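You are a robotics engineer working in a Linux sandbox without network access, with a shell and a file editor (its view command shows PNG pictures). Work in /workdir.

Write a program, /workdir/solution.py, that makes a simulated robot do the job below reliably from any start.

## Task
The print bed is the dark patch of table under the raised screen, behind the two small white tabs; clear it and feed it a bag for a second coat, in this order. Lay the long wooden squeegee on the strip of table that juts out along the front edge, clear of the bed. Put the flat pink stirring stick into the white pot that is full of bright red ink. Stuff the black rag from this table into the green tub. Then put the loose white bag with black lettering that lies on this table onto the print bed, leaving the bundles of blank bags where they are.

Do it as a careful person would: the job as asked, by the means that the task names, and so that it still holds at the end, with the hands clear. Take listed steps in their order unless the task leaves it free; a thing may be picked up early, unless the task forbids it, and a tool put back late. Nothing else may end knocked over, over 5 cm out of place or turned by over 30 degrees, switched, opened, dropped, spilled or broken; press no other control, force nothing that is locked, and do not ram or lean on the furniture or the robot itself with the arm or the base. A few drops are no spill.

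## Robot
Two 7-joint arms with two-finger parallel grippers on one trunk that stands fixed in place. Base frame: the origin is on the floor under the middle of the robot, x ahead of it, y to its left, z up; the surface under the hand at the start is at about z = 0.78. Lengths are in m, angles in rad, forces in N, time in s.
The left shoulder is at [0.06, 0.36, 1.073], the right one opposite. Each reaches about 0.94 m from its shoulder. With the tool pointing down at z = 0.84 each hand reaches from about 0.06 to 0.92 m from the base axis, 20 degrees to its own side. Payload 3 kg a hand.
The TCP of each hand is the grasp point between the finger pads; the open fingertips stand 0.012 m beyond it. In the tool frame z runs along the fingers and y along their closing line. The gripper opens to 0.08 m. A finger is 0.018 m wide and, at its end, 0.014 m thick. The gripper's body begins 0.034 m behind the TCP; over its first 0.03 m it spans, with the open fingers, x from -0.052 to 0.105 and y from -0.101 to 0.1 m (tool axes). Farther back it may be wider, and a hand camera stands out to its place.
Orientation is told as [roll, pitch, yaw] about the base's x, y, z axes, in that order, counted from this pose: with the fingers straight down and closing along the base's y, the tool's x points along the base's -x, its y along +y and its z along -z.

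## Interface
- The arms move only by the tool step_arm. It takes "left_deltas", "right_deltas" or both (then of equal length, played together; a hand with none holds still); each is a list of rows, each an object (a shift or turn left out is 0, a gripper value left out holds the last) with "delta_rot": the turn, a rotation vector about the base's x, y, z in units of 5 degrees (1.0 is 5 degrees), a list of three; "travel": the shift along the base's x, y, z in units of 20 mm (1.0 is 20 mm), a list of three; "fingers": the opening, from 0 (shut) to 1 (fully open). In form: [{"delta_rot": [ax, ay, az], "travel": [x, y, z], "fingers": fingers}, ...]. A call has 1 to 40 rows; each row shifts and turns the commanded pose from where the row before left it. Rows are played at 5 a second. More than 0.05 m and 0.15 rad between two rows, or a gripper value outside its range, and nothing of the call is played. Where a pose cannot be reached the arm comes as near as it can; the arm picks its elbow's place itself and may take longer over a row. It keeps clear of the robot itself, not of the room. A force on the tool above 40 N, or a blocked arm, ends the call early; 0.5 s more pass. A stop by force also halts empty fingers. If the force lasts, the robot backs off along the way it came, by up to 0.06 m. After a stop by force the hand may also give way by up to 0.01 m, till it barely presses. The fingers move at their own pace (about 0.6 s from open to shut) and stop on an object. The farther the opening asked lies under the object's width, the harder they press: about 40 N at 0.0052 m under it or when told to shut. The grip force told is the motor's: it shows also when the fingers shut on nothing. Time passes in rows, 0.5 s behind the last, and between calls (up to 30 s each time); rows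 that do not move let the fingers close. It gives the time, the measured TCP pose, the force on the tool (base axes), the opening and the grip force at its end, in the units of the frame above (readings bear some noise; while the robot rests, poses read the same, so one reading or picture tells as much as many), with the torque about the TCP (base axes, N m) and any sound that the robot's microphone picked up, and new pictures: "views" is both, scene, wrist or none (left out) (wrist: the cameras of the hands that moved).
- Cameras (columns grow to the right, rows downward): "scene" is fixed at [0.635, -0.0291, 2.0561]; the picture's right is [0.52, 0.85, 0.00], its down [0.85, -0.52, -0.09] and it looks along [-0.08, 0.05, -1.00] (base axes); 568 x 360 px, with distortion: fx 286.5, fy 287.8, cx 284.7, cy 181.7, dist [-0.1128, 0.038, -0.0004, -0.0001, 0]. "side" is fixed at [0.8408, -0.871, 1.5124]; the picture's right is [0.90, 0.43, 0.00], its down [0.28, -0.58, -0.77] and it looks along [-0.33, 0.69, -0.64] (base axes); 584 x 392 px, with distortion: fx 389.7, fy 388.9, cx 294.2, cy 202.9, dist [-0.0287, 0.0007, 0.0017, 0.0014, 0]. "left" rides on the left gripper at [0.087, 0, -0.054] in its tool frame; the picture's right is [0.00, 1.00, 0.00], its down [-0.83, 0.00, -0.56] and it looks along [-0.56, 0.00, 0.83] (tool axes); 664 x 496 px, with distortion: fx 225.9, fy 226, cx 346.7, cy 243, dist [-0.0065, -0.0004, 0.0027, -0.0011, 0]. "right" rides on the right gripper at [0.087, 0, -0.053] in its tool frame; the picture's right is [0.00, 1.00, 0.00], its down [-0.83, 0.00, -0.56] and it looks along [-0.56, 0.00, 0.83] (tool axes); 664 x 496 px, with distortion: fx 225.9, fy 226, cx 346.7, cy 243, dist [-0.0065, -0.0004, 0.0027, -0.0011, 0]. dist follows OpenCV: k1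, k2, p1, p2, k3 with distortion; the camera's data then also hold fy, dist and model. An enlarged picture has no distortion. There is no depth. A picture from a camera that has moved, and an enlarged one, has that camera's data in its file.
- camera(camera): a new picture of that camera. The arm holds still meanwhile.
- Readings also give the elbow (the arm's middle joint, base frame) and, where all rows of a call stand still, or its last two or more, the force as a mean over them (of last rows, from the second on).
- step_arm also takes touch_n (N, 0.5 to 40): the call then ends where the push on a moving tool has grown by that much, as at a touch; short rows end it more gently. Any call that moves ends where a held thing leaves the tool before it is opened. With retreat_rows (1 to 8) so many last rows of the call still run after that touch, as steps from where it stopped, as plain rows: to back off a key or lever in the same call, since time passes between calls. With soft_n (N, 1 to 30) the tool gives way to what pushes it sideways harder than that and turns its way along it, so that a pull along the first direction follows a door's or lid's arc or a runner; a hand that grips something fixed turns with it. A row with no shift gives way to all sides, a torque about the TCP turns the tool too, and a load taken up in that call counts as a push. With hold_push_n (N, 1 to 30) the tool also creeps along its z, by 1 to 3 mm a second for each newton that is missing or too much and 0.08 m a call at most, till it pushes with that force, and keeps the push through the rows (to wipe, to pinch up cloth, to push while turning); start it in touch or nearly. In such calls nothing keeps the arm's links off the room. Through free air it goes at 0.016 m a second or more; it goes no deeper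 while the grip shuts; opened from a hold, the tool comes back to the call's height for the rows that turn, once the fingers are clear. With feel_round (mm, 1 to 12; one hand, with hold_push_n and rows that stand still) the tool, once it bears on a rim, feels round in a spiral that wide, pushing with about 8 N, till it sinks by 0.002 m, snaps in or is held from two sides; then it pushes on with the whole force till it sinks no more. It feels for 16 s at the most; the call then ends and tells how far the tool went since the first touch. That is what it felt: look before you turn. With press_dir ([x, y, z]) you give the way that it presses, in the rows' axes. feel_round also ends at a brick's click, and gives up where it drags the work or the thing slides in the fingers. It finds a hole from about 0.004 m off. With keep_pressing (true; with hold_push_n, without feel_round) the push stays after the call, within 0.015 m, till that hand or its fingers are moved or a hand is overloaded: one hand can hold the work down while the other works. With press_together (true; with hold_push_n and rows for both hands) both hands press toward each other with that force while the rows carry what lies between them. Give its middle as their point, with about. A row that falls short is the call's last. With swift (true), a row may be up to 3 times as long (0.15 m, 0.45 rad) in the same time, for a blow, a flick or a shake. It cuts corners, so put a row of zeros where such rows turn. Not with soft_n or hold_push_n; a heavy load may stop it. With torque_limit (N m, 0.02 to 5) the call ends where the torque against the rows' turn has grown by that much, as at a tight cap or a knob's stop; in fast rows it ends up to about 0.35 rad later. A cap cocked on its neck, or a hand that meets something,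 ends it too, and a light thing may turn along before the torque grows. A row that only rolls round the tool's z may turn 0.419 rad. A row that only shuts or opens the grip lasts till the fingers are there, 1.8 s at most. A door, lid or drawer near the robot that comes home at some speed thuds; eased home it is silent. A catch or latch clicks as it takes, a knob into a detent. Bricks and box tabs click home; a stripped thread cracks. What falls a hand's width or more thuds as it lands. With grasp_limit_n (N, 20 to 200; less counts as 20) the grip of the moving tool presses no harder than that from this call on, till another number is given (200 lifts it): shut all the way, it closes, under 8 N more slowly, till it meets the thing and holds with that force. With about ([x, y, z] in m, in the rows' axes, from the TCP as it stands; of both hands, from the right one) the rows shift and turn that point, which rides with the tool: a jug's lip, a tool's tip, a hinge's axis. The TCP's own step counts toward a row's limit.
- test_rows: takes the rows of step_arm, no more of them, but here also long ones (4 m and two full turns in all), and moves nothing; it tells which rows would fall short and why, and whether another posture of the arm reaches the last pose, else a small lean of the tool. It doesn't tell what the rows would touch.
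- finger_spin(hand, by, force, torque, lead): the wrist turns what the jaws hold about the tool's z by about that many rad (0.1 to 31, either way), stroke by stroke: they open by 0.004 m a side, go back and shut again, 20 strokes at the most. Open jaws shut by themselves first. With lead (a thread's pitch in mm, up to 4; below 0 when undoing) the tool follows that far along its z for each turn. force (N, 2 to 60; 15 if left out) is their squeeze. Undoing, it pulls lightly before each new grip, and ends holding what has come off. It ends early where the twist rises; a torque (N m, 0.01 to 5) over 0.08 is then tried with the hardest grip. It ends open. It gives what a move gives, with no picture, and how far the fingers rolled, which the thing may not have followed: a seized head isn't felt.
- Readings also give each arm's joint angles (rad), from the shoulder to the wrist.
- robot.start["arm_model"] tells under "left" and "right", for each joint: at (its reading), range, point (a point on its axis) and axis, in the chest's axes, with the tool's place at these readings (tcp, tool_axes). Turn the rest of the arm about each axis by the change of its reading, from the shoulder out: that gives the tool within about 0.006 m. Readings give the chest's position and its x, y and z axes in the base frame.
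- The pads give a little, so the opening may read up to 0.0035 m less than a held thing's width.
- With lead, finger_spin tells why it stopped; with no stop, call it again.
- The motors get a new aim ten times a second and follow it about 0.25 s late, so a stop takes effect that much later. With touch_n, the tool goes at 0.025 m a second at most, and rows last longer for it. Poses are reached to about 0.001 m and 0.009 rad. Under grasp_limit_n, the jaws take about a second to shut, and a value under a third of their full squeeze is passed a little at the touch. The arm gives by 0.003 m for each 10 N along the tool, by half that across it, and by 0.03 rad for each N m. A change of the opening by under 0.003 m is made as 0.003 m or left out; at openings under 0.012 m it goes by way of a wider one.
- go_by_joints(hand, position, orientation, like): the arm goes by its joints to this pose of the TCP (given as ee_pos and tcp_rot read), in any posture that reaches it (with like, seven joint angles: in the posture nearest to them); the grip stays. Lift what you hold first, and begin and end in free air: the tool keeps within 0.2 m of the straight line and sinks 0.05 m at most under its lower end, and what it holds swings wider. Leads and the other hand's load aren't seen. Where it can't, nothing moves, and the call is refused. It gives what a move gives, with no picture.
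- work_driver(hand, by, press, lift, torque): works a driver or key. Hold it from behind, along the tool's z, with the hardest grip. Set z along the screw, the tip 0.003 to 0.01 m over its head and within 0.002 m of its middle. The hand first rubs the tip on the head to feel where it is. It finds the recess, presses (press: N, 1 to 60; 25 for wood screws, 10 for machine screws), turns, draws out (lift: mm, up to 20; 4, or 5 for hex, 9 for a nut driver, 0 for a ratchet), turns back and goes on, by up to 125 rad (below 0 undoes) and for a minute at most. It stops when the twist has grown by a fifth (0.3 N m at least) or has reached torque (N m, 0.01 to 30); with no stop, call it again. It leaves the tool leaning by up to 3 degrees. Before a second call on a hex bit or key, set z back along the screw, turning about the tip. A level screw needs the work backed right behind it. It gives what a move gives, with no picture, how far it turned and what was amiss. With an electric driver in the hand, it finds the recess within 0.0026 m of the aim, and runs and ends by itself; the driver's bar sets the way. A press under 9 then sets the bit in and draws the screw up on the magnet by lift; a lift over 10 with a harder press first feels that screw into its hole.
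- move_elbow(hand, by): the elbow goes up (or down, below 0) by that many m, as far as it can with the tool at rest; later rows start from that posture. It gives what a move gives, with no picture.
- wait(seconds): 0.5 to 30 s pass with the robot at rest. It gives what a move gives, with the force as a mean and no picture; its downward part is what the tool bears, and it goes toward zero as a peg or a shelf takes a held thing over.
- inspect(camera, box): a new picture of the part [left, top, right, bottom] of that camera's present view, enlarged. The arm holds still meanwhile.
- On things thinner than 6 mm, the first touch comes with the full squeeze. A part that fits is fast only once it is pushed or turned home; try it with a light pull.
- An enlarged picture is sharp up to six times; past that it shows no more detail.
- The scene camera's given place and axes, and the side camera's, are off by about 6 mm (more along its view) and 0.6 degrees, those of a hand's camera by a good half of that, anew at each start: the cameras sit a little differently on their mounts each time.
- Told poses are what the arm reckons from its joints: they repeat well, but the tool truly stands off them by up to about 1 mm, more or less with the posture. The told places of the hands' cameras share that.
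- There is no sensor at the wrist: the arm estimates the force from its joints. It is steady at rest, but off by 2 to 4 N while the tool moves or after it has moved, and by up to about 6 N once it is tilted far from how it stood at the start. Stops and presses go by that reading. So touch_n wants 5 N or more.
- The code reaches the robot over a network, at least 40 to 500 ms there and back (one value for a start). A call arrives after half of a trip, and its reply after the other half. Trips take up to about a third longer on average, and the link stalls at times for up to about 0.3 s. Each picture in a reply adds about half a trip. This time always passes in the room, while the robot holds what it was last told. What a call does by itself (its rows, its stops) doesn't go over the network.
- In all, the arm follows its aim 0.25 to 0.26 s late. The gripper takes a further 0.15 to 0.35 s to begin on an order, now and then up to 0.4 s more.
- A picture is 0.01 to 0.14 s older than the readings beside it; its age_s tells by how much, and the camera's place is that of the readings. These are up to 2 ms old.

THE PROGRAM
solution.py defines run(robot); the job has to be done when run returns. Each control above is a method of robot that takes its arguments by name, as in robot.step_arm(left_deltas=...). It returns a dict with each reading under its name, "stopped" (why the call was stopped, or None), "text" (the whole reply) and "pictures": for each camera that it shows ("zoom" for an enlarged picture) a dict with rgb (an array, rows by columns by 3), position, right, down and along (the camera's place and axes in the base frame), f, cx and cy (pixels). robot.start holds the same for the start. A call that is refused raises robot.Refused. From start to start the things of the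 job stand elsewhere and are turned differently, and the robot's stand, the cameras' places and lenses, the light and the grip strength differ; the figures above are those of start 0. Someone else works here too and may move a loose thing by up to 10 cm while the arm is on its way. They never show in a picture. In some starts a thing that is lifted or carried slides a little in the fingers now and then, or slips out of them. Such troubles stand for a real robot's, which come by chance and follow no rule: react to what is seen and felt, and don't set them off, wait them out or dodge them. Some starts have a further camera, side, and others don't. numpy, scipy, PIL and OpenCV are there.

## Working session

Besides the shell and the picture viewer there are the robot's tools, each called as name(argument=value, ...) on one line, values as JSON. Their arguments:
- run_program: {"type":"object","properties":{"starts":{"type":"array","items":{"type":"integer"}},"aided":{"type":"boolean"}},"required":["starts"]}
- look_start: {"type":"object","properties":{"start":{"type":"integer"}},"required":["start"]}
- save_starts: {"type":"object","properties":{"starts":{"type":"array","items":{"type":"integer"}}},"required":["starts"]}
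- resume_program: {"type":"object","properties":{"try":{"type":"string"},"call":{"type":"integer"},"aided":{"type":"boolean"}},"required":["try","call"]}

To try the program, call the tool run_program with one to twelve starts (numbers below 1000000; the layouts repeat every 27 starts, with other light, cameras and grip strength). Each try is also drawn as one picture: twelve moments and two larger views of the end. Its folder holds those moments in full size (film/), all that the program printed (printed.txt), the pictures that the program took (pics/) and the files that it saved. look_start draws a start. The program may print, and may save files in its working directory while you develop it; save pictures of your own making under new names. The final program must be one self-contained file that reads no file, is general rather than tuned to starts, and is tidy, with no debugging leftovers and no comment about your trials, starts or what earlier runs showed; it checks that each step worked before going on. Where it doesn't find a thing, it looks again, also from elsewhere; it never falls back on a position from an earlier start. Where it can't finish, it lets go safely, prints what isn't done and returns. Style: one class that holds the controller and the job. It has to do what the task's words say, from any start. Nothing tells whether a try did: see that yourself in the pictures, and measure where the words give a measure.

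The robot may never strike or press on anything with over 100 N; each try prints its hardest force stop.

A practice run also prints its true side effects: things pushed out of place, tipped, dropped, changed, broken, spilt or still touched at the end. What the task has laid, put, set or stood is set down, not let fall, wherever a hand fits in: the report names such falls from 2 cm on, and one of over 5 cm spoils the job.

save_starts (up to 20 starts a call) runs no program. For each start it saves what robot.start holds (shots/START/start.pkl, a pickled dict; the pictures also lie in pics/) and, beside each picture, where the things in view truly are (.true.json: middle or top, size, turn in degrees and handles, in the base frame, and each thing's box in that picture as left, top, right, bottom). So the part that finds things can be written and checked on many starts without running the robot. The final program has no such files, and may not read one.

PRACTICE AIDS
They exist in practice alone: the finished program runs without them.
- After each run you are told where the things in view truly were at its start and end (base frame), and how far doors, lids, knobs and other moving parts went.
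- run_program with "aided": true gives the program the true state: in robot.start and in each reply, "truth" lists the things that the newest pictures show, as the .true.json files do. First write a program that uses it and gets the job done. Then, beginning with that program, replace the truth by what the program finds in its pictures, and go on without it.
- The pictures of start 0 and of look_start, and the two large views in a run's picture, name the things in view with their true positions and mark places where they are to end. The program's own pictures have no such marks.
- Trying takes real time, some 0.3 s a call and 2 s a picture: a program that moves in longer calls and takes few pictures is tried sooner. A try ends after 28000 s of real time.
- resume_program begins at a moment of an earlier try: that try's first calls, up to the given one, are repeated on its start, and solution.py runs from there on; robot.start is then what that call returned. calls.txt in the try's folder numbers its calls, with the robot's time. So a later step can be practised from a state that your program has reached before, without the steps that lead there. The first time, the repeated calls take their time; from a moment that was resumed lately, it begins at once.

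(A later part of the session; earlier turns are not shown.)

```bash
cd /workdir && cat dev/src/c_motion.py dev/src/d_look.py
```

```text
class PrintBedJob:
    """The controller of the two arms and the job that it does."""

    def __init__(self, robot):
        self.robot = robot
        self.reading = dict(robot.start)
        self.table = None
        self.scene_correction = np.eye(4)
        self.at = {}            # the frame of each thing that rests on the table
        self.upright = True     # whether the squeegee stands on its blade
        self.dipped = False     # whether the stick stands in the pot, leaning along the pot's x
        self.holding = {}       # for each hand that holds a thing, that thing's points
        self.strokes_left = 10  # how often the bag may still be drawn over the table

    # ------------------------------------------------------------------ moving

    def call(self, control, **arguments):
        try:
            reply = getattr(self.robot, control)(**arguments)
        except self.robot.Refused as refusal:
            raise Setback(f"{control} was refused: {refusal}")
        self.reading.update(reply)
        return reply

    def pose(self, hand):
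        pose = shift(*self.reading[hand + "_ee_pos"])
        pose[:3, :3] = Rotation.from_euler("xyz", self.reading[hand + "_tcp_rot"]).as_matrix()
        return pose @ DOWN

    def width(self, hand):
        return self.reading[hand + "_width"]

    @staticmethod
    def rows(poses):
        travel = np.diff(poses[:, :3, 3], axis=0) / 0.02
        turns = poses[1:, :3, :3] @ np.swapaxes(poses[:-1, :3, :3], 1, 2)
        turns = Rotation.from_matrix(turns).as_rotvec() / (5 * DEG)
        return [{"travel": t.tolist(), "delta_rot": r.tolist()} for t, r in zip(travel, turns)]

    def play(self, hand, stops, step, swing, opening=None, **options):
        """Moves through the stops; tells whether the move ran to its end."""
        rows = self.rows(sweep(hand, [self.pose(hand), *stops], step, swing))
        if opening is not None:
            rows[0]["fingers"] = opening / 0.08
        for part in np.array_split(rows, -(-len(rows) // 40)):
            if self.call("step_arm", **{hand + "_deltas": list(part)}, **options)["stopped"]:
                return False
        return True

    def move(self, hand, *stops, step=0.045, opening=None, **options):
        if hand in self.holding:
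            step = min(step, 0.03)
        ended = self.play(hand, stops, step, min(0.14, 5 * step), opening, **options)
        distance, angle = gap(self.pose(hand), stops[-1])
        if not ended or distance > 0.012 or angle > 0.08:
            raise Setback(f"the {hand} hand did not get where it was to go")

    def feel(self, hand, goal, force=6.0):
        """Goes slowly toward goal till the hand meets something; tells how far short it ends."""
        for _ in range(4):
            before = self.pose(hand)
            if self.play(hand, [goal], 0.003, 0.03, touch_n=force):
                break
            if gap(before, self.pose(hand))[0] < 0.002:
                break
        return gap(self.pose(hand), goal)[0]

    def fingers(self, hand, *openings):
        rows = [{"fingers": float(opening) / 0.08} for opening in openings]
        self.call("step_arm", **{hand + "_deltas": rows})
        return self.width(hand)

    def blocks(self, skip=()):
        """What the hands must keep clear of, but for the things named in skip."""
        blocks = [(*shoulder[:2], 0, 0, 0, 0.1, 1.15) for shoulder in SHOULDER.values()]
        for x0, x1, y0, y1, height in FIXTURES if self.table is not None else ():
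            middle = self.table @ ((x0 + x1) / 2, (y0 + y1) / 2, height, 1)
            blocks.append((*middle[:2], yaw_of(self.table), (x1 - x0) / 2, (y1 - y0) / 2, 0,
                           middle[2]))
        length, thickness, height = SQUEEGEE
        if not self.upright:
            thickness, height = height, thickness
        sizes = {"squeegee": (length / 2, thickness / 2, 0, height),
                 "stick": (STICK[0] / 2, STICK[1] / 2, 0, STICK[2]),
                 "rag": (RAG[0] / 2, RAG[1] / 2, 0, RAG[2]),
                 "pot": (0, 0, POT[0], POT[2]),
                 "tub": (0, 0, TUB[0], TUB[2])}
        for name, (half_x, half_y, rounding, height) in sizes.items():
            if name in self.at and name not in skip:
                pose = self.at[name]
                blocks.append((*pose[:2, 3], yaw_of(pose), half_x, half_y, rounding,
                               TABLE_Z + height))
        if self.dipped and "pot" in self.at:
            pose = self.at["pot"] @ shift(0.04)
            blocks.append((*pose[:2, 3], yaw_of(pose), 0.03, 0, 0.02, TABLE_Z + 0.15))
        return np.array(blocks)

    def room(self, hand, poses, load=None, skip=()):
        """The least distance of arm, hand and load from all else, for each of the poses.

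        Fingers and load may touch the table and the things named in skip.
        """
        blocks = self.blocks()
        body = carried(poses, HAND_POINTS)
        balls = arm_shape(hand, poses)[0]
        ends = FINGER_POINTS if load is None else np.vstack([FINGER_POINTS, load])
        return np.min([clearance(body, blocks).min(-1),
                       body[..., 2].min(-1) - TABLE_Z,
                       (clearance(balls, blocks[len(SHOULDER):]) - ARM_RADII).min(-1),
                       (balls[..., 2] - TABLE_Z - ARM_RADII).min(-1),
                       clearance(carried(poses, ends), self.blocks(skip)).min(-1)], 0)

    def route(self, hand, start, goal, load=None, detours=0):
        """The lowest free way from start to goal, as (cost, stops), or None."""
        needed = min(0.025, self.room(hand, np.array([start, goal]), load).min() - 0.002)
        a, b = to_polar(hand, np.array([start, goal]))
        offsets = np.random.default_rng(0).normal(size=(detours, 6)) * (0.1, 0.25, 0, 0.6, 0, 0)
        middles = from_polar(hand, (a + b) / 2 + np.vstack([np.zeros(6), offsets]))
        ways = [[]] + [[drawn_in(hand, middle)] for middle in middles]
        for height in (0.95, 1.0, 1.05, 1.1, 1.2):
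            ways.append([drawn_in(hand, raised(pose, max(height - pose[2, 3], 0)))
                         for pose in (start, middles[0], goal)])
        best = None
        for way in ways:
            poses = sweep(hand, [start, *way, goal], 0.03, 0.15)
            rise = poses[:, 2, 3].max() - max(start[2, 3], goal[2, 3])
            cost = 0.015 * len(poses) + 4 * rise
            if best and cost >= best[0]:
                continue
            span = arm_shape(hand, poses)[1]
            if (span.min() > min(SPAN[0], span[0]) - 0.01
                    and span.max() < max(SPAN[1], span[0]) + 0.002
                    and np.abs(to_polar(hand, poses[1:])[:, 3]).max() < YAW_RANGE + 0.1
                    and self.room(hand, poses, load).min() >= needed):
                best = cost, [*way, goal]
        return best

    def can_follow(self, hand, first, *stops):
        """Whether there is a free way to first, and the robot finds all the stops in reach."""
        self.make_way_for(hand)
        way = self.route(hand, self.pose(hand), first, self.holding.get(hand))
        if way is None:
            return False
        stops = [self.pose(hand), *way[1], *stops]
        poses = sweep(hand, stops, 0.08, 0.3)
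        if len(poses) > 41:
            poses = sweep(hand, stops, 0.2, 0.7)
        try:
            reply = self.call("test_rows", **{hand + "_deltas": self.rows(poses)[:40]})
        except Setback:
            return True
        return "fall short" not in reply["text"]

    def travel(self, hand, goal, opening=None, detours=0):
        way = self.route(hand, self.pose(hand), goal, self.holding.get(hand), detours)
        if way is None:
            raise Setback(f"there is no free way for the {hand} hand")
        self.move(hand, *way[1], opening=opening)

    @staticmethod
    def rest_pose(hand):
        return tool(0.27, 0.6 * SIDE[hand], 1.24, -0.45 * SIDE[hand])

    def park(self, *hands):
        """Takes the hands (both if none is named) aside, to where they overlook the table."""
        for hand in hands or SIDE:
            if gap(self.pose(hand), self.rest_pose(hand))[0] < 0.02:
                continue
            if self.table is None:
                self.move(hand, raised(self.pose(hand), 0.05), self.rest_pose(hand))
            else:
                self.travel(hand, self.rest_pose(hand), opening=0.08)

    def make_way_for(self, hand):
        self.park(*(other for other in SIDE if other != hand))

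    def take(self, hand, name, points, least, most):
        """Shuts the fingers on a thing and notes its points in the tool's frame."""
        width = self.fingers(hand, 0)
        if not least < width < most:
            self.fingers(hand, 0.08)
            raise Setback(f"the fingers did not get hold of the {name}")
        in_hand = relative(self.pose(hand), self.at.pop(name))
        self.holding[hand] = carried(in_hand, points)
        return in_hand

    def check_hold(self, hand, name, least):
        if self.width(hand) < least:
            del self.holding[hand]
            raise Setback(f"the {name} slipped out of the fingers")

    def let_go(self):
        """Sets down what a hand still holds, on the nearest free spot, and lifts both hands."""
        for hand, load in list(self.holding.items()):
            pose = self.pose(hand)
            spots = carried(self.table, grid(spread(0.2, 9), spread(0.24, 9), 0))
            lowest = carried(pose, np.vstack([load, FINGER_POINTS, HAND_POINTS]))[:, 2].min()
            poses = np.array([shift(*(spot - (*pose[:2, 3], lowest - 0.03))) @ pose
                              for spot in [(*pose[:2, 3], TABLE_Z), *spots]])
            cost = np.linalg.norm(poses[:, :2, 3] - pose[:2, 3], axis=1) + 0.1 * strain(hand, poses)
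            cost += 10 * np.maximum(0.02 - self.room(hand, poses, load), 0)
            cost[0] += 0 if within(BED, relative(self.table, pose)[:3, 3]) else 1
            try:
                self.travel(hand, poses[np.argmin(cost)])
            finally:
                self.feel(hand, raised(self.pose(hand), -0.08))
                self.move(hand, raised(self.pose(hand), 0.002))
                self.fingers(hand, *np.linspace(self.width(hand), 0.08, 5)[1:])
                del self.holding[hand]
        for hand in SIDE:
            pose = self.pose(hand)
            if pose[2, 3] < 1.0:
                back = pose @ shift(z=-0.05)
                self.play(hand, [back, drawn_in(hand, raised(back, 0.08))], 0.02, 0.1)
        self.park()


    # ------------------------------------------------------------------ looking

    def view(self, camera):
        picture = self.call("camera", camera=camera)["pictures"][camera]
        if camera in SIDE:
            return make_view(picture, hand_covers(self.pose(camera), self.width(camera)))
        covers = [cover for hand in SIDE for cover
                  in arm_covers(hand, self.pose(hand), np.array(self.reading[hand + "_elbow"]))]
        return make_view(picture, covers, self.scene_correction)

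    def on_table(self, points):
        return carried(np.linalg.inv(self.table), points)

    def draped(self, points):
        """Points of the bag, lifted to where it lies on the bundle or hangs down from it."""
        x, y, _ = np.moveaxis(self.on_table(points), -1, 0)
        aside = np.hypot(x - np.clip(x, *BUNDLE[:2]), y - np.clip(y, *BUNDLE[2:4]))
        return points + ramp(aside, 0.1, 0)[..., None] * (0, 0, BUNDLE[4])

    def find(self, view, name, trust=0.0, sure=False):
        """The (shape, frame) of a thing in a view, or None.

        A known thing is sought near its place, and a match elsewhere has to be better by trust.
        """
        last = self.at.get(name)
        fixtures = FIXTURES[1:] if name == "bag" else FIXTURES

        def cost(middles):
            spots = self.on_table(middles)
            barred = ~within_any(TOP, spots) | within_any(fixtures, spots)
            moved = 0 if last is None else np.linalg.norm(middles - last[:3, 3], axis=1)
            return barred + trust * ramp(moved, 0.005, 0.02)

        if name in ("pot", "tub"):
            view = without(view, "pink" if name == "pot" else "black") if self.holding else view
        else:
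            cue = SHAPES[name][0]["cue"]
            view = {**view, cue: np.float32(view[cue] * table_pixels(view, self.table))}
        lay = self.draped if name == "bag" else np.asarray
        found = []
        for look in SHAPES[name]:
            middle, reach = (self.table, 1.0) if last is None else (last, 0.12 + look["size"])
            value, sight, pose = find_shape(view, look, middle[:3, 3], reach, cost, lay)
            if sure or last is None:
                value -= 0.1 + (sight < 0.4)
            if value > look["least"]:
                unchanged = look is (STANDING if self.upright else LYING)
                found.append((-value - 2 * trust * unchanged, look, pose))
        return cheapest(found)[0][1:] if found else None

    def note(self, view, name, trust=0.0, tolerance=0.0):
        """Takes a thing's place from a view, if it is off by more than tolerance.

        Tells whether the thing was seen.
        """
        found = self.find(view, name, trust, sure=tolerance > 0)
        if found is None:
            return False
        look, pose = found
        if name in self.at:
            if gap(self.at[name], pose)[0] < tolerance:
                return True
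            turned = wrap(yaw_of(self.at[name]) - yaw_of(pose))
            if name in ("pot", "tub", "rag"):
                pose = pose @ turn("z", turned)
            elif (name == "stick" or look is STANDING) and abs(turned) > PI / 2:
                pose = pose @ turn("z", PI)
        if name == "squeegee":
            self.upright = look is STANDING
        self.at[name] = pose
        return True

    def glance(self, camera, names=("pot", "tub")):
        """Takes a picture and notes those of the things that someone has moved."""
        view = self.view(camera)
        for name in names:
            if name in self.at:
                self.note(view, name, tolerance=0.02)
        return view

    def overlook(self, x, y):
        """A view from high above that spot of the table."""
        goal = self.table @ tool(x, y, 0.5, 0, 14 * DEG)
        hand = min(SIDE, key=lambda hand: arm_shape(hand, goal)[1] + 0.06 * SIDE[hand])
        self.make_way_for(hand)
        self.travel(hand, drawn_in(hand, goal), opening=0.08)
        return self.view(hand)

    def seek(self, *names):
        """Looks from one place after another for those of the things whose place is not known."""
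        for spot in (*OVERLOOKS, None):
            missing = [name for name in names if name not in self.at]
            if not missing:
                return
            if spot is None:
                self.park()
            view = self.view("scene") if spot is None else self.overlook(*spot)
            missing = [name for name in missing if not self.note(view, name)]
        if missing:
            raise Setback(f"the {missing[0]} is nowhere to be seen")

    def vantages(self, hand, name, near):
        """Free poses round near from which the hand's camera sees all of a thing, the best first.

        An empty hand looks straight down on it; one that holds something keeps its attitude.
        """
        points = carried(self.at[name], SHAPES[name][0]["points"][::4])
        if hand in self.holding:
            offsets = grid(spread(0.18, 9), spread(0.18, 9), (0, 0.05))
            poses, cost = np.array([shift(*offset) @ near for offset in offsets]), 0.0
        else:
            middle, yaw = points.mean(0), yaw_of(near @ DOWN)
            choices = grid(np.array([0, -30, 30, -60, 60, -100, 100, 180]) * DEG, (0, 0.2, 0.4, 0.6),
                           spread(0.15, 5), spread(0.12, 3), (0.17, 0.24, 0.32, 0.42, 0.52))
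            poses = np.array([shift(*middle) @ turn("z", yaw + swing) @ tool(*spot, 0, lean)
                              for swing, lean, *spot in choices])
            aside = carried(poses, CAMERA[None])[:, 0, :2] - middle[:2]
            cost = np.linalg.norm(aside, axis=1) + 0.1 * np.abs(choices[:, 0])
        margin = field_margin(poses, points) - (0 if hand in self.holding else 0.12)
        cost += (np.linalg.norm(poses[:, :3, 3] - near[:3, 3], axis=1) + 2 * np.maximum(-margin, 0)
                 + 0.05 * strain(hand, poses))
        poses = poses[np.argsort(cost)[:min(np.isfinite(cost).sum(), 200)]]
        return poses[self.room(hand, poses, self.holding.get(hand)) > 0.012]

    def look_over(self, hand, name, near=None):
        """Looks closely at a thing, if need be from several sides; gives the view that shows it."""
        poses = self.vantages(hand, name, self.pose(hand) if near is None else near)
        for pose in (*poses[:1], *poses[6::15][:3]):
            if self.can_follow(hand, pose):
                self.travel(hand, pose, opening=None if hand in self.holding else 0.08)
                view = self.glance(hand, {"pot", "tub"} - {name})
                if self.note(view, name):
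                    return view
        del self.at[name]
        raise Setback(f"the {name} is not where it was")

    def nearer_hand(self, name):
        return min(SIDE, key=lambda hand: np.linalg.norm(self.at[name][:3, 3] - SHOULDER[hand]))

    def take_stock(self):
        """Finds the table, first roughly from afar and then by its tabs, and the things on it."""
        self.park()
        self.scene_correction = np.eye(4)
        views = [self.view(camera) for camera in ("scene", *SIDE)]
        for spot in OVERLOOKS:
            self.table = fit_table(views, guess_table(views), 0.12)[1]
            views.append(self.overlook(*spot))
            value, self.table = fit_table(views[-1:], self.table, 0.036)
            if value > 0.3:
                break
        else:
            raise Setback("the print bed is not seen")
        self.scene_correction = self.table @ np.linalg.inv(fit_table(views[:1], self.table, 0.036)[1])
        for name in SHAPES:
            self.note(views[-1], name)
        self.seek(*SHAPES)
        return True
```

```bash
cd /workdir && cat dev/src/e_job.py
```

```text
    # ------------------------------------------------------------------ taking things

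    def choose(self, name, options, points, lift, detours=0):
        """The best (hand, grasp, release) that works out, of options that begin with their cost."""
        ranked, resting = [], self.at.pop(name)
        for cost, hand, grasp, release in cheapest(options)[:24]:
            load = carried(relative(grasp, resting), points)
            carry = self.route(hand, raised(grasp, lift), release, load, detours)
            if carry:
                ranked.append((cost + carry[0], hand, grasp, release, carry[1]))
        self.at[name] = resting
        for _, hand, grasp, release, carry in cheapest(ranked)[:12]:
            if self.can_follow(hand, drawn_in(hand, raised(grasp, 0.1)), grasp, raised(grasp, lift),
                               *carry):
                return hand, grasp, release
        return None

    def approach(self, name, plan, opening, hover):
        """Brings a hand to just above a thing, till two looks show that thing in the same place.

        Gives what plan gave, with the grasp set to that place.
        """
        planned, upright, unsure = None, self.upright, True
        for _ in range(10):
            before = self.at[name]
            distance, angle = (1, 1) if planned is None else gap(planned, before)
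            if distance > 0.02 or angle > 0.12 or upright != self.upright:
                planned, upright, chosen = before, self.upright, plan()
                if chosen is None:
                    raise Setback(f"no arm can get at the {name} where it lies")
                hand, hold, rest = chosen[0], relative(planned, chosen[1]), chosen[2]
            if unsure:
                self.look_over(hand, name, before @ hold)
                unsure = False
                continue
            self.travel(hand, drawn_in(hand, raised(before @ hold, hover)), opening=opening)
            seen = self.note(self.glance(hand), name, trust=0.12)
            distance, angle = gap(before, self.at[name])
            if seen and distance < min(0.6 * SHAPES[name][0]["margin"], 0.01) and angle < 0.04:
                return hand, self.at[name] @ hold, rest
            unsure = not seen or distance > 0.04
        raise Setback(f"the {name} is not seen in the same place twice")

    def grasp_options(self, name, holds):
        """The (cost, hand, grasp) that are in reach and free, of (cost, hold) in a thing's frame."""
        costs = np.array([cost for cost, _ in holds])
        grasps = self.at[name] @ np.array([hold for _, hold in holds])
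        options = []
        for hand in SIDE:
            room = self.room(hand, grasps, skip=[name])
            total = costs + 0.5 * strain(hand, grasps) + 20 * np.maximum(0.012 - room, 0)
            options += [(total[i], hand, grasps[i])
                        for i in np.flatnonzero(np.isfinite(total) & (room > 0.003))]
        return cheapest(options)

    # ------------------------------------------------------------------ the squeegee

    def squeegee_points(self, upright):
        length, thickness, height = SQUEEGEE
        along = spread(length / 2, 11)
        if upright:
            return np.vstack([grid(along, 0, 0), grid(along, spread(thickness / 2, 2), height)])
        return grid(along, spread(height / 2, 3), (0, thickness))

    def squeegee_is_laid(self):
        outline = carried(relative(self.table, self.at["squeegee"]), self.squeegee_points(False))
        return not self.upright and within(STRIP, outline, -0.003).all()

    def squeegee_holds(self):
        """Across the handle; when it lies, one finger rests on the blade, against the wood."""
        holds = []
        for yaw, lean, along in product((0, PI), (0, 12, 24), (0, -0.025, 0.025)):
            if self.upright:
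                hold = tool(along, 0, SQUEEGEE[2] - 0.016, yaw, lean * DEG)
            else:
                hold = shift(along, 0.008, 0.021) @ turn("x", -3 * DEG) @ tool(0, 0, 0, yaw, lean * DEG)
            holds.append((0.012 * lean + 14 * abs(along), hold))
        return holds

    def strip_places(self):
        """(cost, pose) for the squeegee on free parts of the strip; one that stands is tipped."""
        places = []
        blocks, middle = self.blocks(["squeegee"]), (STRIP[0] + STRIP[1]) / 2
        ends = STRIP[2] + SQUEEGEE[0] / 2 + 0.03, STRIP[3] - SQUEEGEE[0] / 2 - 0.03
        for across, along, yaw in product(spread(0.035, 3), np.arange(*ends, 0.04), spread(PI / 2, 2)):
            place = self.table @ frame(middle + across, along, yaw)
            room = clearance(carried(place, self.squeegee_points(False)), blocks).min()
            if room < 0.02:
                continue
            cost = 3 * abs(across) + 8 * max(0.06 - room, 0)
            if self.upright:
                tipped = place @ shift(y=-0.028) @ turn("x", -35 * DEG)
                places += [(cost, tipped), (cost, tipped @ turn("z", PI))]
            else:
                places.append((cost, place))
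        return places

    def relay_places(self, hand):
        """(cost, pose) for the squeegee on the bed, within easy reach of the other hand."""
        other = next(other for other in SIDE if other != hand)
        blocks, places = self.blocks(["squeegee"]), []
        for x, y, yaw in grid((-0.2, -0.14, -0.08), spread(0.2, 9), np.arange(0, 2 * PI, PI / 6)):
            place = self.table @ frame(x, y, yaw)
            distance = np.linalg.norm((place[:3, 3] - SHOULDER[other])[:2])
            room = clearance(carried(place, self.squeegee_points(False)), blocks).min()
            if distance < 0.75 and room > 0.02:
                places.append((4 * max(distance - 0.65, 0) + 8 * max(0.06 - room, 0), place))
        return places

    def plan_squeegee(self):
        """Straight to the strip if one arm can do that, else nearer to the other arm."""
        grasps = self.grasp_options("squeegee", self.squeegee_holds())
        points, strip = self.squeegee_points(self.upright), self.strip_places()
        for relay in (False, True):
            options = []
            for hand in SIDE:
                places = self.relay_places(hand) if relay else strip
                for cost, _, grasp in [g for g in grasps if g[1] == hand][:6] if places else ():
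                    releases = np.array([place for _, place in places])
                    releases = raised(releases @ relative(self.at["squeegee"], grasp), 0.03)
                    resting = self.at.pop("squeegee")
                    room = self.room(hand, raised(releases, -0.03))
                    self.at["squeegee"] = resting
                    moved = to_polar(hand, releases) - to_polar(hand, grasp)
                    total = (cost + np.array([cost for cost, _ in places])
                             + 0.5 * np.maximum(strain(hand, releases),
                                                strain(hand, raised(releases, -0.03)))
                             + 0.5 * np.linalg.norm(releases[:, :3, 3] - grasp[:3, 3], axis=1)
                             + 0.08 * np.abs(moved[:, 3] + moved[:, 1]))
                    total[room < 0.01] = np.inf
                    options += [(total[i], hand, grasp, releases[i])
                                for i in np.argsort(total)[:16:2] if np.isfinite(total[i])]
            chosen = self.choose("squeegee", options, points, 0.035, detours=30)
            if chosen:
                return chosen
        return None

    def lay_squeegee(self):
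        self.seek("squeegee", "pot", "tub")
        if self.squeegee_is_laid():
            return True
        hand, grasp, release = self.approach("squeegee", self.plan_squeegee, 0.08, 0.08)
        upright = self.upright
        self.move(hand, raised(grasp, 0.035 if upright else 0.025))
        if upright:
            if self.feel(hand, grasp) > 0.006:
                raise Setback("the fingers met something beside the squeegee")
        elif not 0.004 < self.feel(hand, raised(grasp, -0.008)) < 0.012:
            raise Setback("the finger did not come down on the squeegee's blade")
        widths = (0.016, 0.03) if upright else (0.05, 0.07)
        in_hand = self.take(hand, "squeegee", self.squeegee_points(upright), *widths)
        self.move(hand, raised(self.pose(hand), 0.035), step=0.012)
        self.check_hold(hand, "squeegee", widths[0])
        self.travel(hand, release, detours=30)
        self.check_hold(hand, "squeegee", widths[0])
        self.glance("scene")
        if self.room(hand, raised(release, -0.02)[None], self.holding[hand])[0] < 0.002:
            raise Setback("the place for the squeegee is no longer free")
        self.feel(hand, raised(release, -0.045))
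        self.check_hold(hand, "squeegee", widths[0])
        self.move(hand, raised(self.pose(hand), 0.001))
        left = self.pose(hand) @ in_hand
        self.fingers(hand, *np.linspace(self.width(hand), 0.08, 8)[1:], 0.08, 0.08)
        del self.holding[hand]
        tipped = left[2, 2] < 0.9
        if tipped:
            side = left[:2, 2] / np.linalg.norm(left[:2, 2])
            self.at["squeegee"] = frame(*(left[:2, 3] + 0.025 * side), np.arctan2(-side[0], side[1]),
                                        TABLE_Z)
        else:
            self.at["squeegee"] = frame(*left[:2, 3], yaw_of(left), TABLE_Z)
        self.upright = upright and not tipped
        back = self.pose(hand) @ shift(z=-0.05)
        self.move(hand, back, drawn_in(hand, raised(back, 0.12)), step=0.02)
        self.look_over(hand, "squeegee")
        return self.squeegee_is_laid()

    # ------------------------------------------------------------------ the stick

    @staticmethod
    def stick_points():
        return grid(spread(STICK[0] / 2, 6), spread(STICK[1] / 2, 2), STICK[2] / 2)

    @staticmethod
    def free_end(in_hand):
        """Which end of the stick, 1 or -1 along its x, points away from the fingers."""
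        return 1 if np.linalg.inv(in_hand)[0, 3] < 0 else -1

    def dip(self, bearing, in_hand):
        """The tool's poses with the stick aslant over the pot's middle, and then on its bottom."""
        pot = frame(*self.at["pot"][:2, 3], bearing, TABLE_Z)
        held = (turn("y", 68 * DEG) @ shift(-STICK[0] / 2, 0, -STICK[2] / 2)
                @ turn("z", 0 if self.free_end(in_hand) > 0 else PI) @ np.linalg.inv(in_hand))
        return pot @ shift(z=POT[2] + 0.025) @ held, pot @ shift(0.016, 0, 0.005) @ held

    def dip_options(self, hand, in_hand):
        """(cost, bearing) for the ways to dip a stick so held, the best first."""
        bearings = np.arange(0, 2 * PI, PI / 12)
        high, low = np.swapaxes([self.dip(bearing, in_hand) for bearing in bearings], 0, 1)
        room = self.room(hand, low, skip=["stick"])
        cost = 0.5 * np.max([strain(hand, poses) for poses in (low, high, low @ shift(z=-0.06))], 0)
        cost += 10 * np.maximum(0.03 - room, 0)
        cost += 0.1 * (1 - np.cos(bearings - yaw_of(self.table)))
        outward = self.at["pot"][:2, 3] - SHOULDER[hand][:2]
        cost += 0.2 * (1 - np.cos(bearings - np.arctan2(outward[1], outward[0])))
        return [(cost[i], bearings[i]) for i in np.argsort(cost)
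                if np.isfinite(cost[i]) and room[i] > 0.008]

    def plan_stick(self):
        """The fingers take one end and slant toward the other, so the stick can be stood on end."""
        slants = [(PI, lean) for lean in (0, 10, 20, 25, 30, 35)] + [(0, lean) for lean in (0, -8, -16)]
        holds = [(0.02 * abs(30 - abs(lean)),
                  turn("z", end) @ touching(0.017 - STICK[0] / 2, 0, yaw, lean * DEG))
                 for end, (yaw, lean) in product((0, PI), slants)]
        options = []
        for cost, hand, grasp in self.grasp_options("stick", holds):
            in_hand = relative(grasp, self.at["stick"])
            options += [(cost + more, hand, grasp, self.dip(bearing, in_hand)[0])
                        for more, bearing in self.dip_options(hand, in_hand)[:6:2]]
        return self.choose("stick", options, self.stick_points(), 0.06)

    def stick_in_hand(self, view, hand, in_hand):
        """The stick's pose in the tool's frame as the view shows it: it may have swung or slid."""
        look, pinch = {**SHAPES["stick"][0], "margin": 0.002}, shift(z=0.007)

        def poses(moves):
            return np.array([pinch @ turn("y", swing) @ shift(0, aside, -pinch[2, 3]) @ in_hand
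                             @ shift(slide) for swing, slide, aside in moves])

        def score(moves):
            return (quality(*likeness(view, look, self.pose(hand) @ poses(moves)))
                    - 0.08 * ramp(np.abs(moves[:, 0]), 0, 0.15) - np.abs(moves[:, 1]))

        seeds = grid(spread(1.6, 33), spread(0.02, 5), spread(0.006, 7))
        move = search(score, seeds, (0.1, 0.01, 0.002), tries=2)[None]
        return poses(move)[0] if score(move)[0] > 0.3 else in_hand

    def lower_into_pot(self, hand, in_hand):
        """Brings the held stick down to the bottom of the pot, as pot and stick now are."""
        for _ in range(5):
            for _, bearing in self.dip_options(hand, in_hand)[:8]:
                if self.can_follow(hand, *self.dip(bearing, in_hand)):
                    break
            else:
                raise Setback("the stick cannot be brought to the pot")
            planned = self.dip(bearing, in_hand)[0]
            view = self.look_over(hand, "pot", planned)
            self.check_hold(hand, "stick", 0.008)
            in_hand = self.stick_in_hand(view, hand, in_hand)
            self.holding[hand] = carried(in_hand, self.stick_points())
            high, low = self.dip(bearing, in_hand)
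            if gap(planned, high)[0] > 0.025:
                continue
            self.travel(hand, high)
            self.check_hold(hand, "stick", 0.008)
            short, pot = self.feel(hand, raised(low, -0.008), force=5.0), self.at["pot"]
            self.check_hold(hand, "stick", 0.008)
            in_field = field_margin(self.pose(hand), carried(pot, np.array([(0, 0, POT[2])]))) > 0.1
            seen = not in_field or self.note(self.view(hand), "pot")
            if short < 0.04 and seen and gap(pot, self.at["pot"])[0] < 0.025:
                return
            self.move(hand, high, step=0.02)
        raise Setback("the stick did not go into the pot")

    def stick_is_in_pot(self, view):
        """Whether pink runs from within the pot out over its rim; notes which way it leans."""
        best = 0.0, 0.0
        for bearing, foot in grid(np.arange(0, 2 * PI, PI / 18), (-0.033, -0.015, 0)):
            slant = np.arctan2(POT[2], POT[0] - foot)
            stick = self.at["pot"] @ turn("z", bearing) @ shift(foot) @ turn("y", -slant)
            points = carried(stick, grid(np.linspace(0.085, 0.165, 12), spread(0.007, 3), 0.003))
            pink = np.multiply(*sample(view, "pink", points)).reshape(2, 6, 3).max(2).mean(1)
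            best = max(best, (pink.min(), bearing))
        self.dipped = best[0] > 0.5
< truncated lines 275-356 >
...l(48, TUB[2])])
                     for out in (-0.007, -0.002, 0.003)]
            covered = np.min([np.multiply(*sample(view, "black", ring)) for ring in rings], 0)
            if (covered > 0.5).sum() < 3:
                hollow = carried(tub, grid(spread(0.03, 7), spread(0.03, 7), TUB[2] / 2))
                return np.multiply(*sample(view, "black", hollow)).mean() > 0.2
            if pokes_left:
                inside = self.over_tub(hand)
                self.fingers(hand, 0.02)
                self.feel(hand, inside, force=8.0)
                self.move(hand, raised(inside, 0.1), step=0.015)
        return False

    def stuff_rag(self):
        self.seek("pot", "tub")
        if "rag" not in self.at:
            if self.rag_is_in_tub(self.nearer_hand("tub")):
                return True
            self.seek("rag")
        hand, grasp, _ = self.approach("rag", self.plan_rag, 0.08, 0.07)
        self.move(hand, raised(grasp, 0.03))
        self.feel(hand, raised(grasp, -0.01))
        self.fingers(hand, 0)
        self.take(hand, "rag", self.rag_points(), 0.0008, 0.03)
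        self.move(hand, drawn_in(hand, raised(self.pose(hand), 0.12)), step=0.02)
        self.check_hold(hand, "rag", 0.0008)
        inside = self.over_tub(hand)
        self.check_hold(hand, "rag", 0.0008)
        self.feel(hand, inside, force=8.0)
        self.fingers(hand, 0.03, 0.05, 0.05)
        del self.holding[hand]
        self.move(hand, raised(self.pose(hand), 0.07), step=0.015)
        return self.rag_is_in_tub(hand)

    # ------------------------------------------------------------------ the bag

    def bag_place(self):
        """The bag's (x, y, yaw) on the table, and that which it is to have."""
        place = place_of(relative(self.table, self.at["bag"]))
        return place, np.array([0, 0, place[2] + wrap(PI - 2 * place[2]) / 2])

    def bag_is_within(self, distance, angle):
        x, y, yaw = np.subtract(*self.bag_place())
        return np.hypot(x, y) < distance and abs(yaw) < angle

    def stroke_options(self):
        """(cost, hand, spot, lean, opening, course, costs along it) for strokes off the print.

        Shut fingers tow the bag; two open fingertips set it straight when it is nearly there.
        """
        (start, goal), front = self.bag_place(), -BAG[0] / 2
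        grips = [((front + 0.045, y), 0.0) for y in (-0.16, -0.125, -0.075, 0.075, 0.125, 0.16)]
        grips += [((front + 0.115, y), 0.0) for y in spread(0.125, 5)]
        if self.bag_is_within(0.08, 12 * DEG):
            grips += [((x, y), 0.08) for x in (front + 0.115, -front - 0.1) for y in spread(0.06, 3)]
        corners = grid(spread(BAG[0] / 2, 3), spread(BAG[1] / 2, 2), 0.06)
        options = []
        for spot, opening in grips:
            if opening:
                courses, costs = np.linspace(start, goal, 12)[None], 0.05 * abs(spot[1])
            else:
                courses, costs = tow_courses(start, goal, spot)
            bags = self.table @ frames(courses.reshape(-1, 3), 0).reshape(*courses.shape[:2], 4, 4)
            tips = carried(bags, np.array([(*spot, 0)]))[..., 0, :]
            slope = (self.draped(tips[0, :1]) - tips[0, :1])[0, 2]
            crowding = np.maximum(-clearance(carried(bags, corners), self.blocks()).min(-1), 0)
            x, y, yaw = np.moveaxis(courses - goal, -1, 0)
            costs += (np.hypot(x, 0.4 * yaw) + 0.3 * np.abs(y) + np.maximum(y - 0.46, 0)
                      + 2 * np.maximum.accumulate(crowding, 1) + 5 * max(slope - 0.013, 0)
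                      + 0.01 * (spot[0] > 0))
            for hand, (lean, reach) in product(SIDE, ((0, 0.795), (12, 0.835), (24, 0.865))):
                beyond = np.linalg.norm((tips - SHOULDER[hand])[..., :2], axis=-1) > reach
                total = np.where(beyond.cumsum(1) > 0, np.inf, costs + 0.0006 * lean)
                best = np.argmin(total.min(1))
                if total[best].min() < total[best, 0]:
                    options.append((total.min(), hand, spot, lean * DEG, opening, bags[best],
                                    total[best]))
        return cheapest(options)

    def plan_stroke(self):
        """The hand, where it presses, and the (opening, poses) with which it gains the most."""
        strokes = []
        for _, hand, spot, lean, opening, course, costs in self.stroke_options()[:16]:
            for yaw in np.arange(0, 2 * PI, PI if opening else PI / 6):
                poses = course @ touching(*spot, yaw, lean)
                tension = np.maximum.accumulate(strain(hand, poses))
                if np.isfinite(tension[1]):
                    blocked = (self.room(hand, poses) < 0.003).cumsum() > 0
                    total = np.where(blocked, np.inf, costs + 0.004 * tension)
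                    if np.argmin(total) > 0:
                        strokes.append((total.min(), hand, opening, poses[:np.argmin(total) + 1]))
        for _, hand, opening, poses in cheapest(strokes)[:12]:
            if self.can_follow(hand, drawn_in(hand, raised(poses[0], 0.16)), *poses[::4], poses[-1]):
                return hand, poses[0], (opening, poses)
        return None

    def draw_bag(self):
        """One stroke with the fingertips pressed on the bag; gives the hand that made it."""
        hand, press, (opening, stroke) = self.approach("bag", self.plan_stroke, 0.08, 0.16)
        self.move(hand, raised(press, 0.06), opening=opening)
        if self.feel(hand, raised(press, -0.008)) > 0.055:
            raise Setback("the fingertips did not come down on the bag")
        start = self.pose(hand)
        errors = np.linspace(1, 0, len(stroke))[:, None] * (start - stroke[0])[:3, 3]
        stops = [shift(*error[:2], start[2, 3] - pose[2, 3]) @ pose
                 for pose, error in zip(stroke, errors)]
        self.play(hand, stops[1:], 0.02, 0.08, hold_push_n=8 if opening else 5, press_dir=[0, 0, -1])
        moved = self.pose(hand) @ relative(start, self.at["bag"])
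        self.at["bag"] = frame(*place_of(moved), TABLE_Z)
        self.move(hand, raised(self.pose(hand), 0.06), step=0.02)
        return hand

    def feed_bag(self):
        """Slides the bag onto the bed under the fingertips, so that it stays flat and unsmeared."""
        self.seek("bag", "pot", "tub")
        while self.strokes_left and not self.bag_is_within(0.015, 3 * DEG):
            self.strokes_left -= 1
            hand = self.draw_bag()
            if self.bag_is_within(0.03, 6 * DEG) or not self.strokes_left:
                self.look_over(hand, "bag")
        return self.bag_is_within(0.035, 7 * DEG)

    # ------------------------------------------------------------------ the job

    def review(self):
        """Looks over the table once more and puts right what has been moved since."""
        self.park()
        self.glance("scene", ("squeegee", "bag"))
        return self.lay_squeegee() and self.feed_bag()

    def persist(self, what, step, name):
        """Tries a step till it is seen to be done; after a setback its thing is sought anew."""
        for _ in range(6):
            try:
                if step():
                    return True
            except Setback as setback:
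                print(f"{what}: {setback}")
                self.withdraw()
                self.at.pop(name, None)
        return False

    def withdraw(self):
        try:
            self.let_go()
        except Setback as setback:
            print(f"taking the hands clear: {setback}")

    def work(self):
        steps = [("finding the things", self.take_stock, None),
                 ("laying the squeegee on the front strip", self.lay_squeegee, "squeegee"),
                 ("putting the stick into the red ink", self.pot_stick, "stick"),
                 ("stuffing the rag into the green tub", self.stuff_rag, "rag"),
                 ("putting the bag onto the print bed", self.feed_bag, "bag"),
                 ("checking that all has stayed in place", self.review, "squeegee")]
        while steps and self.persist(*steps[0]):
            print("Done:", steps.pop(0)[0])
        self.withdraw()
        for what, _, _ in steps:
            print("Not done:", what)


def run(robot):
    PrintBedJob(robot).work()
```

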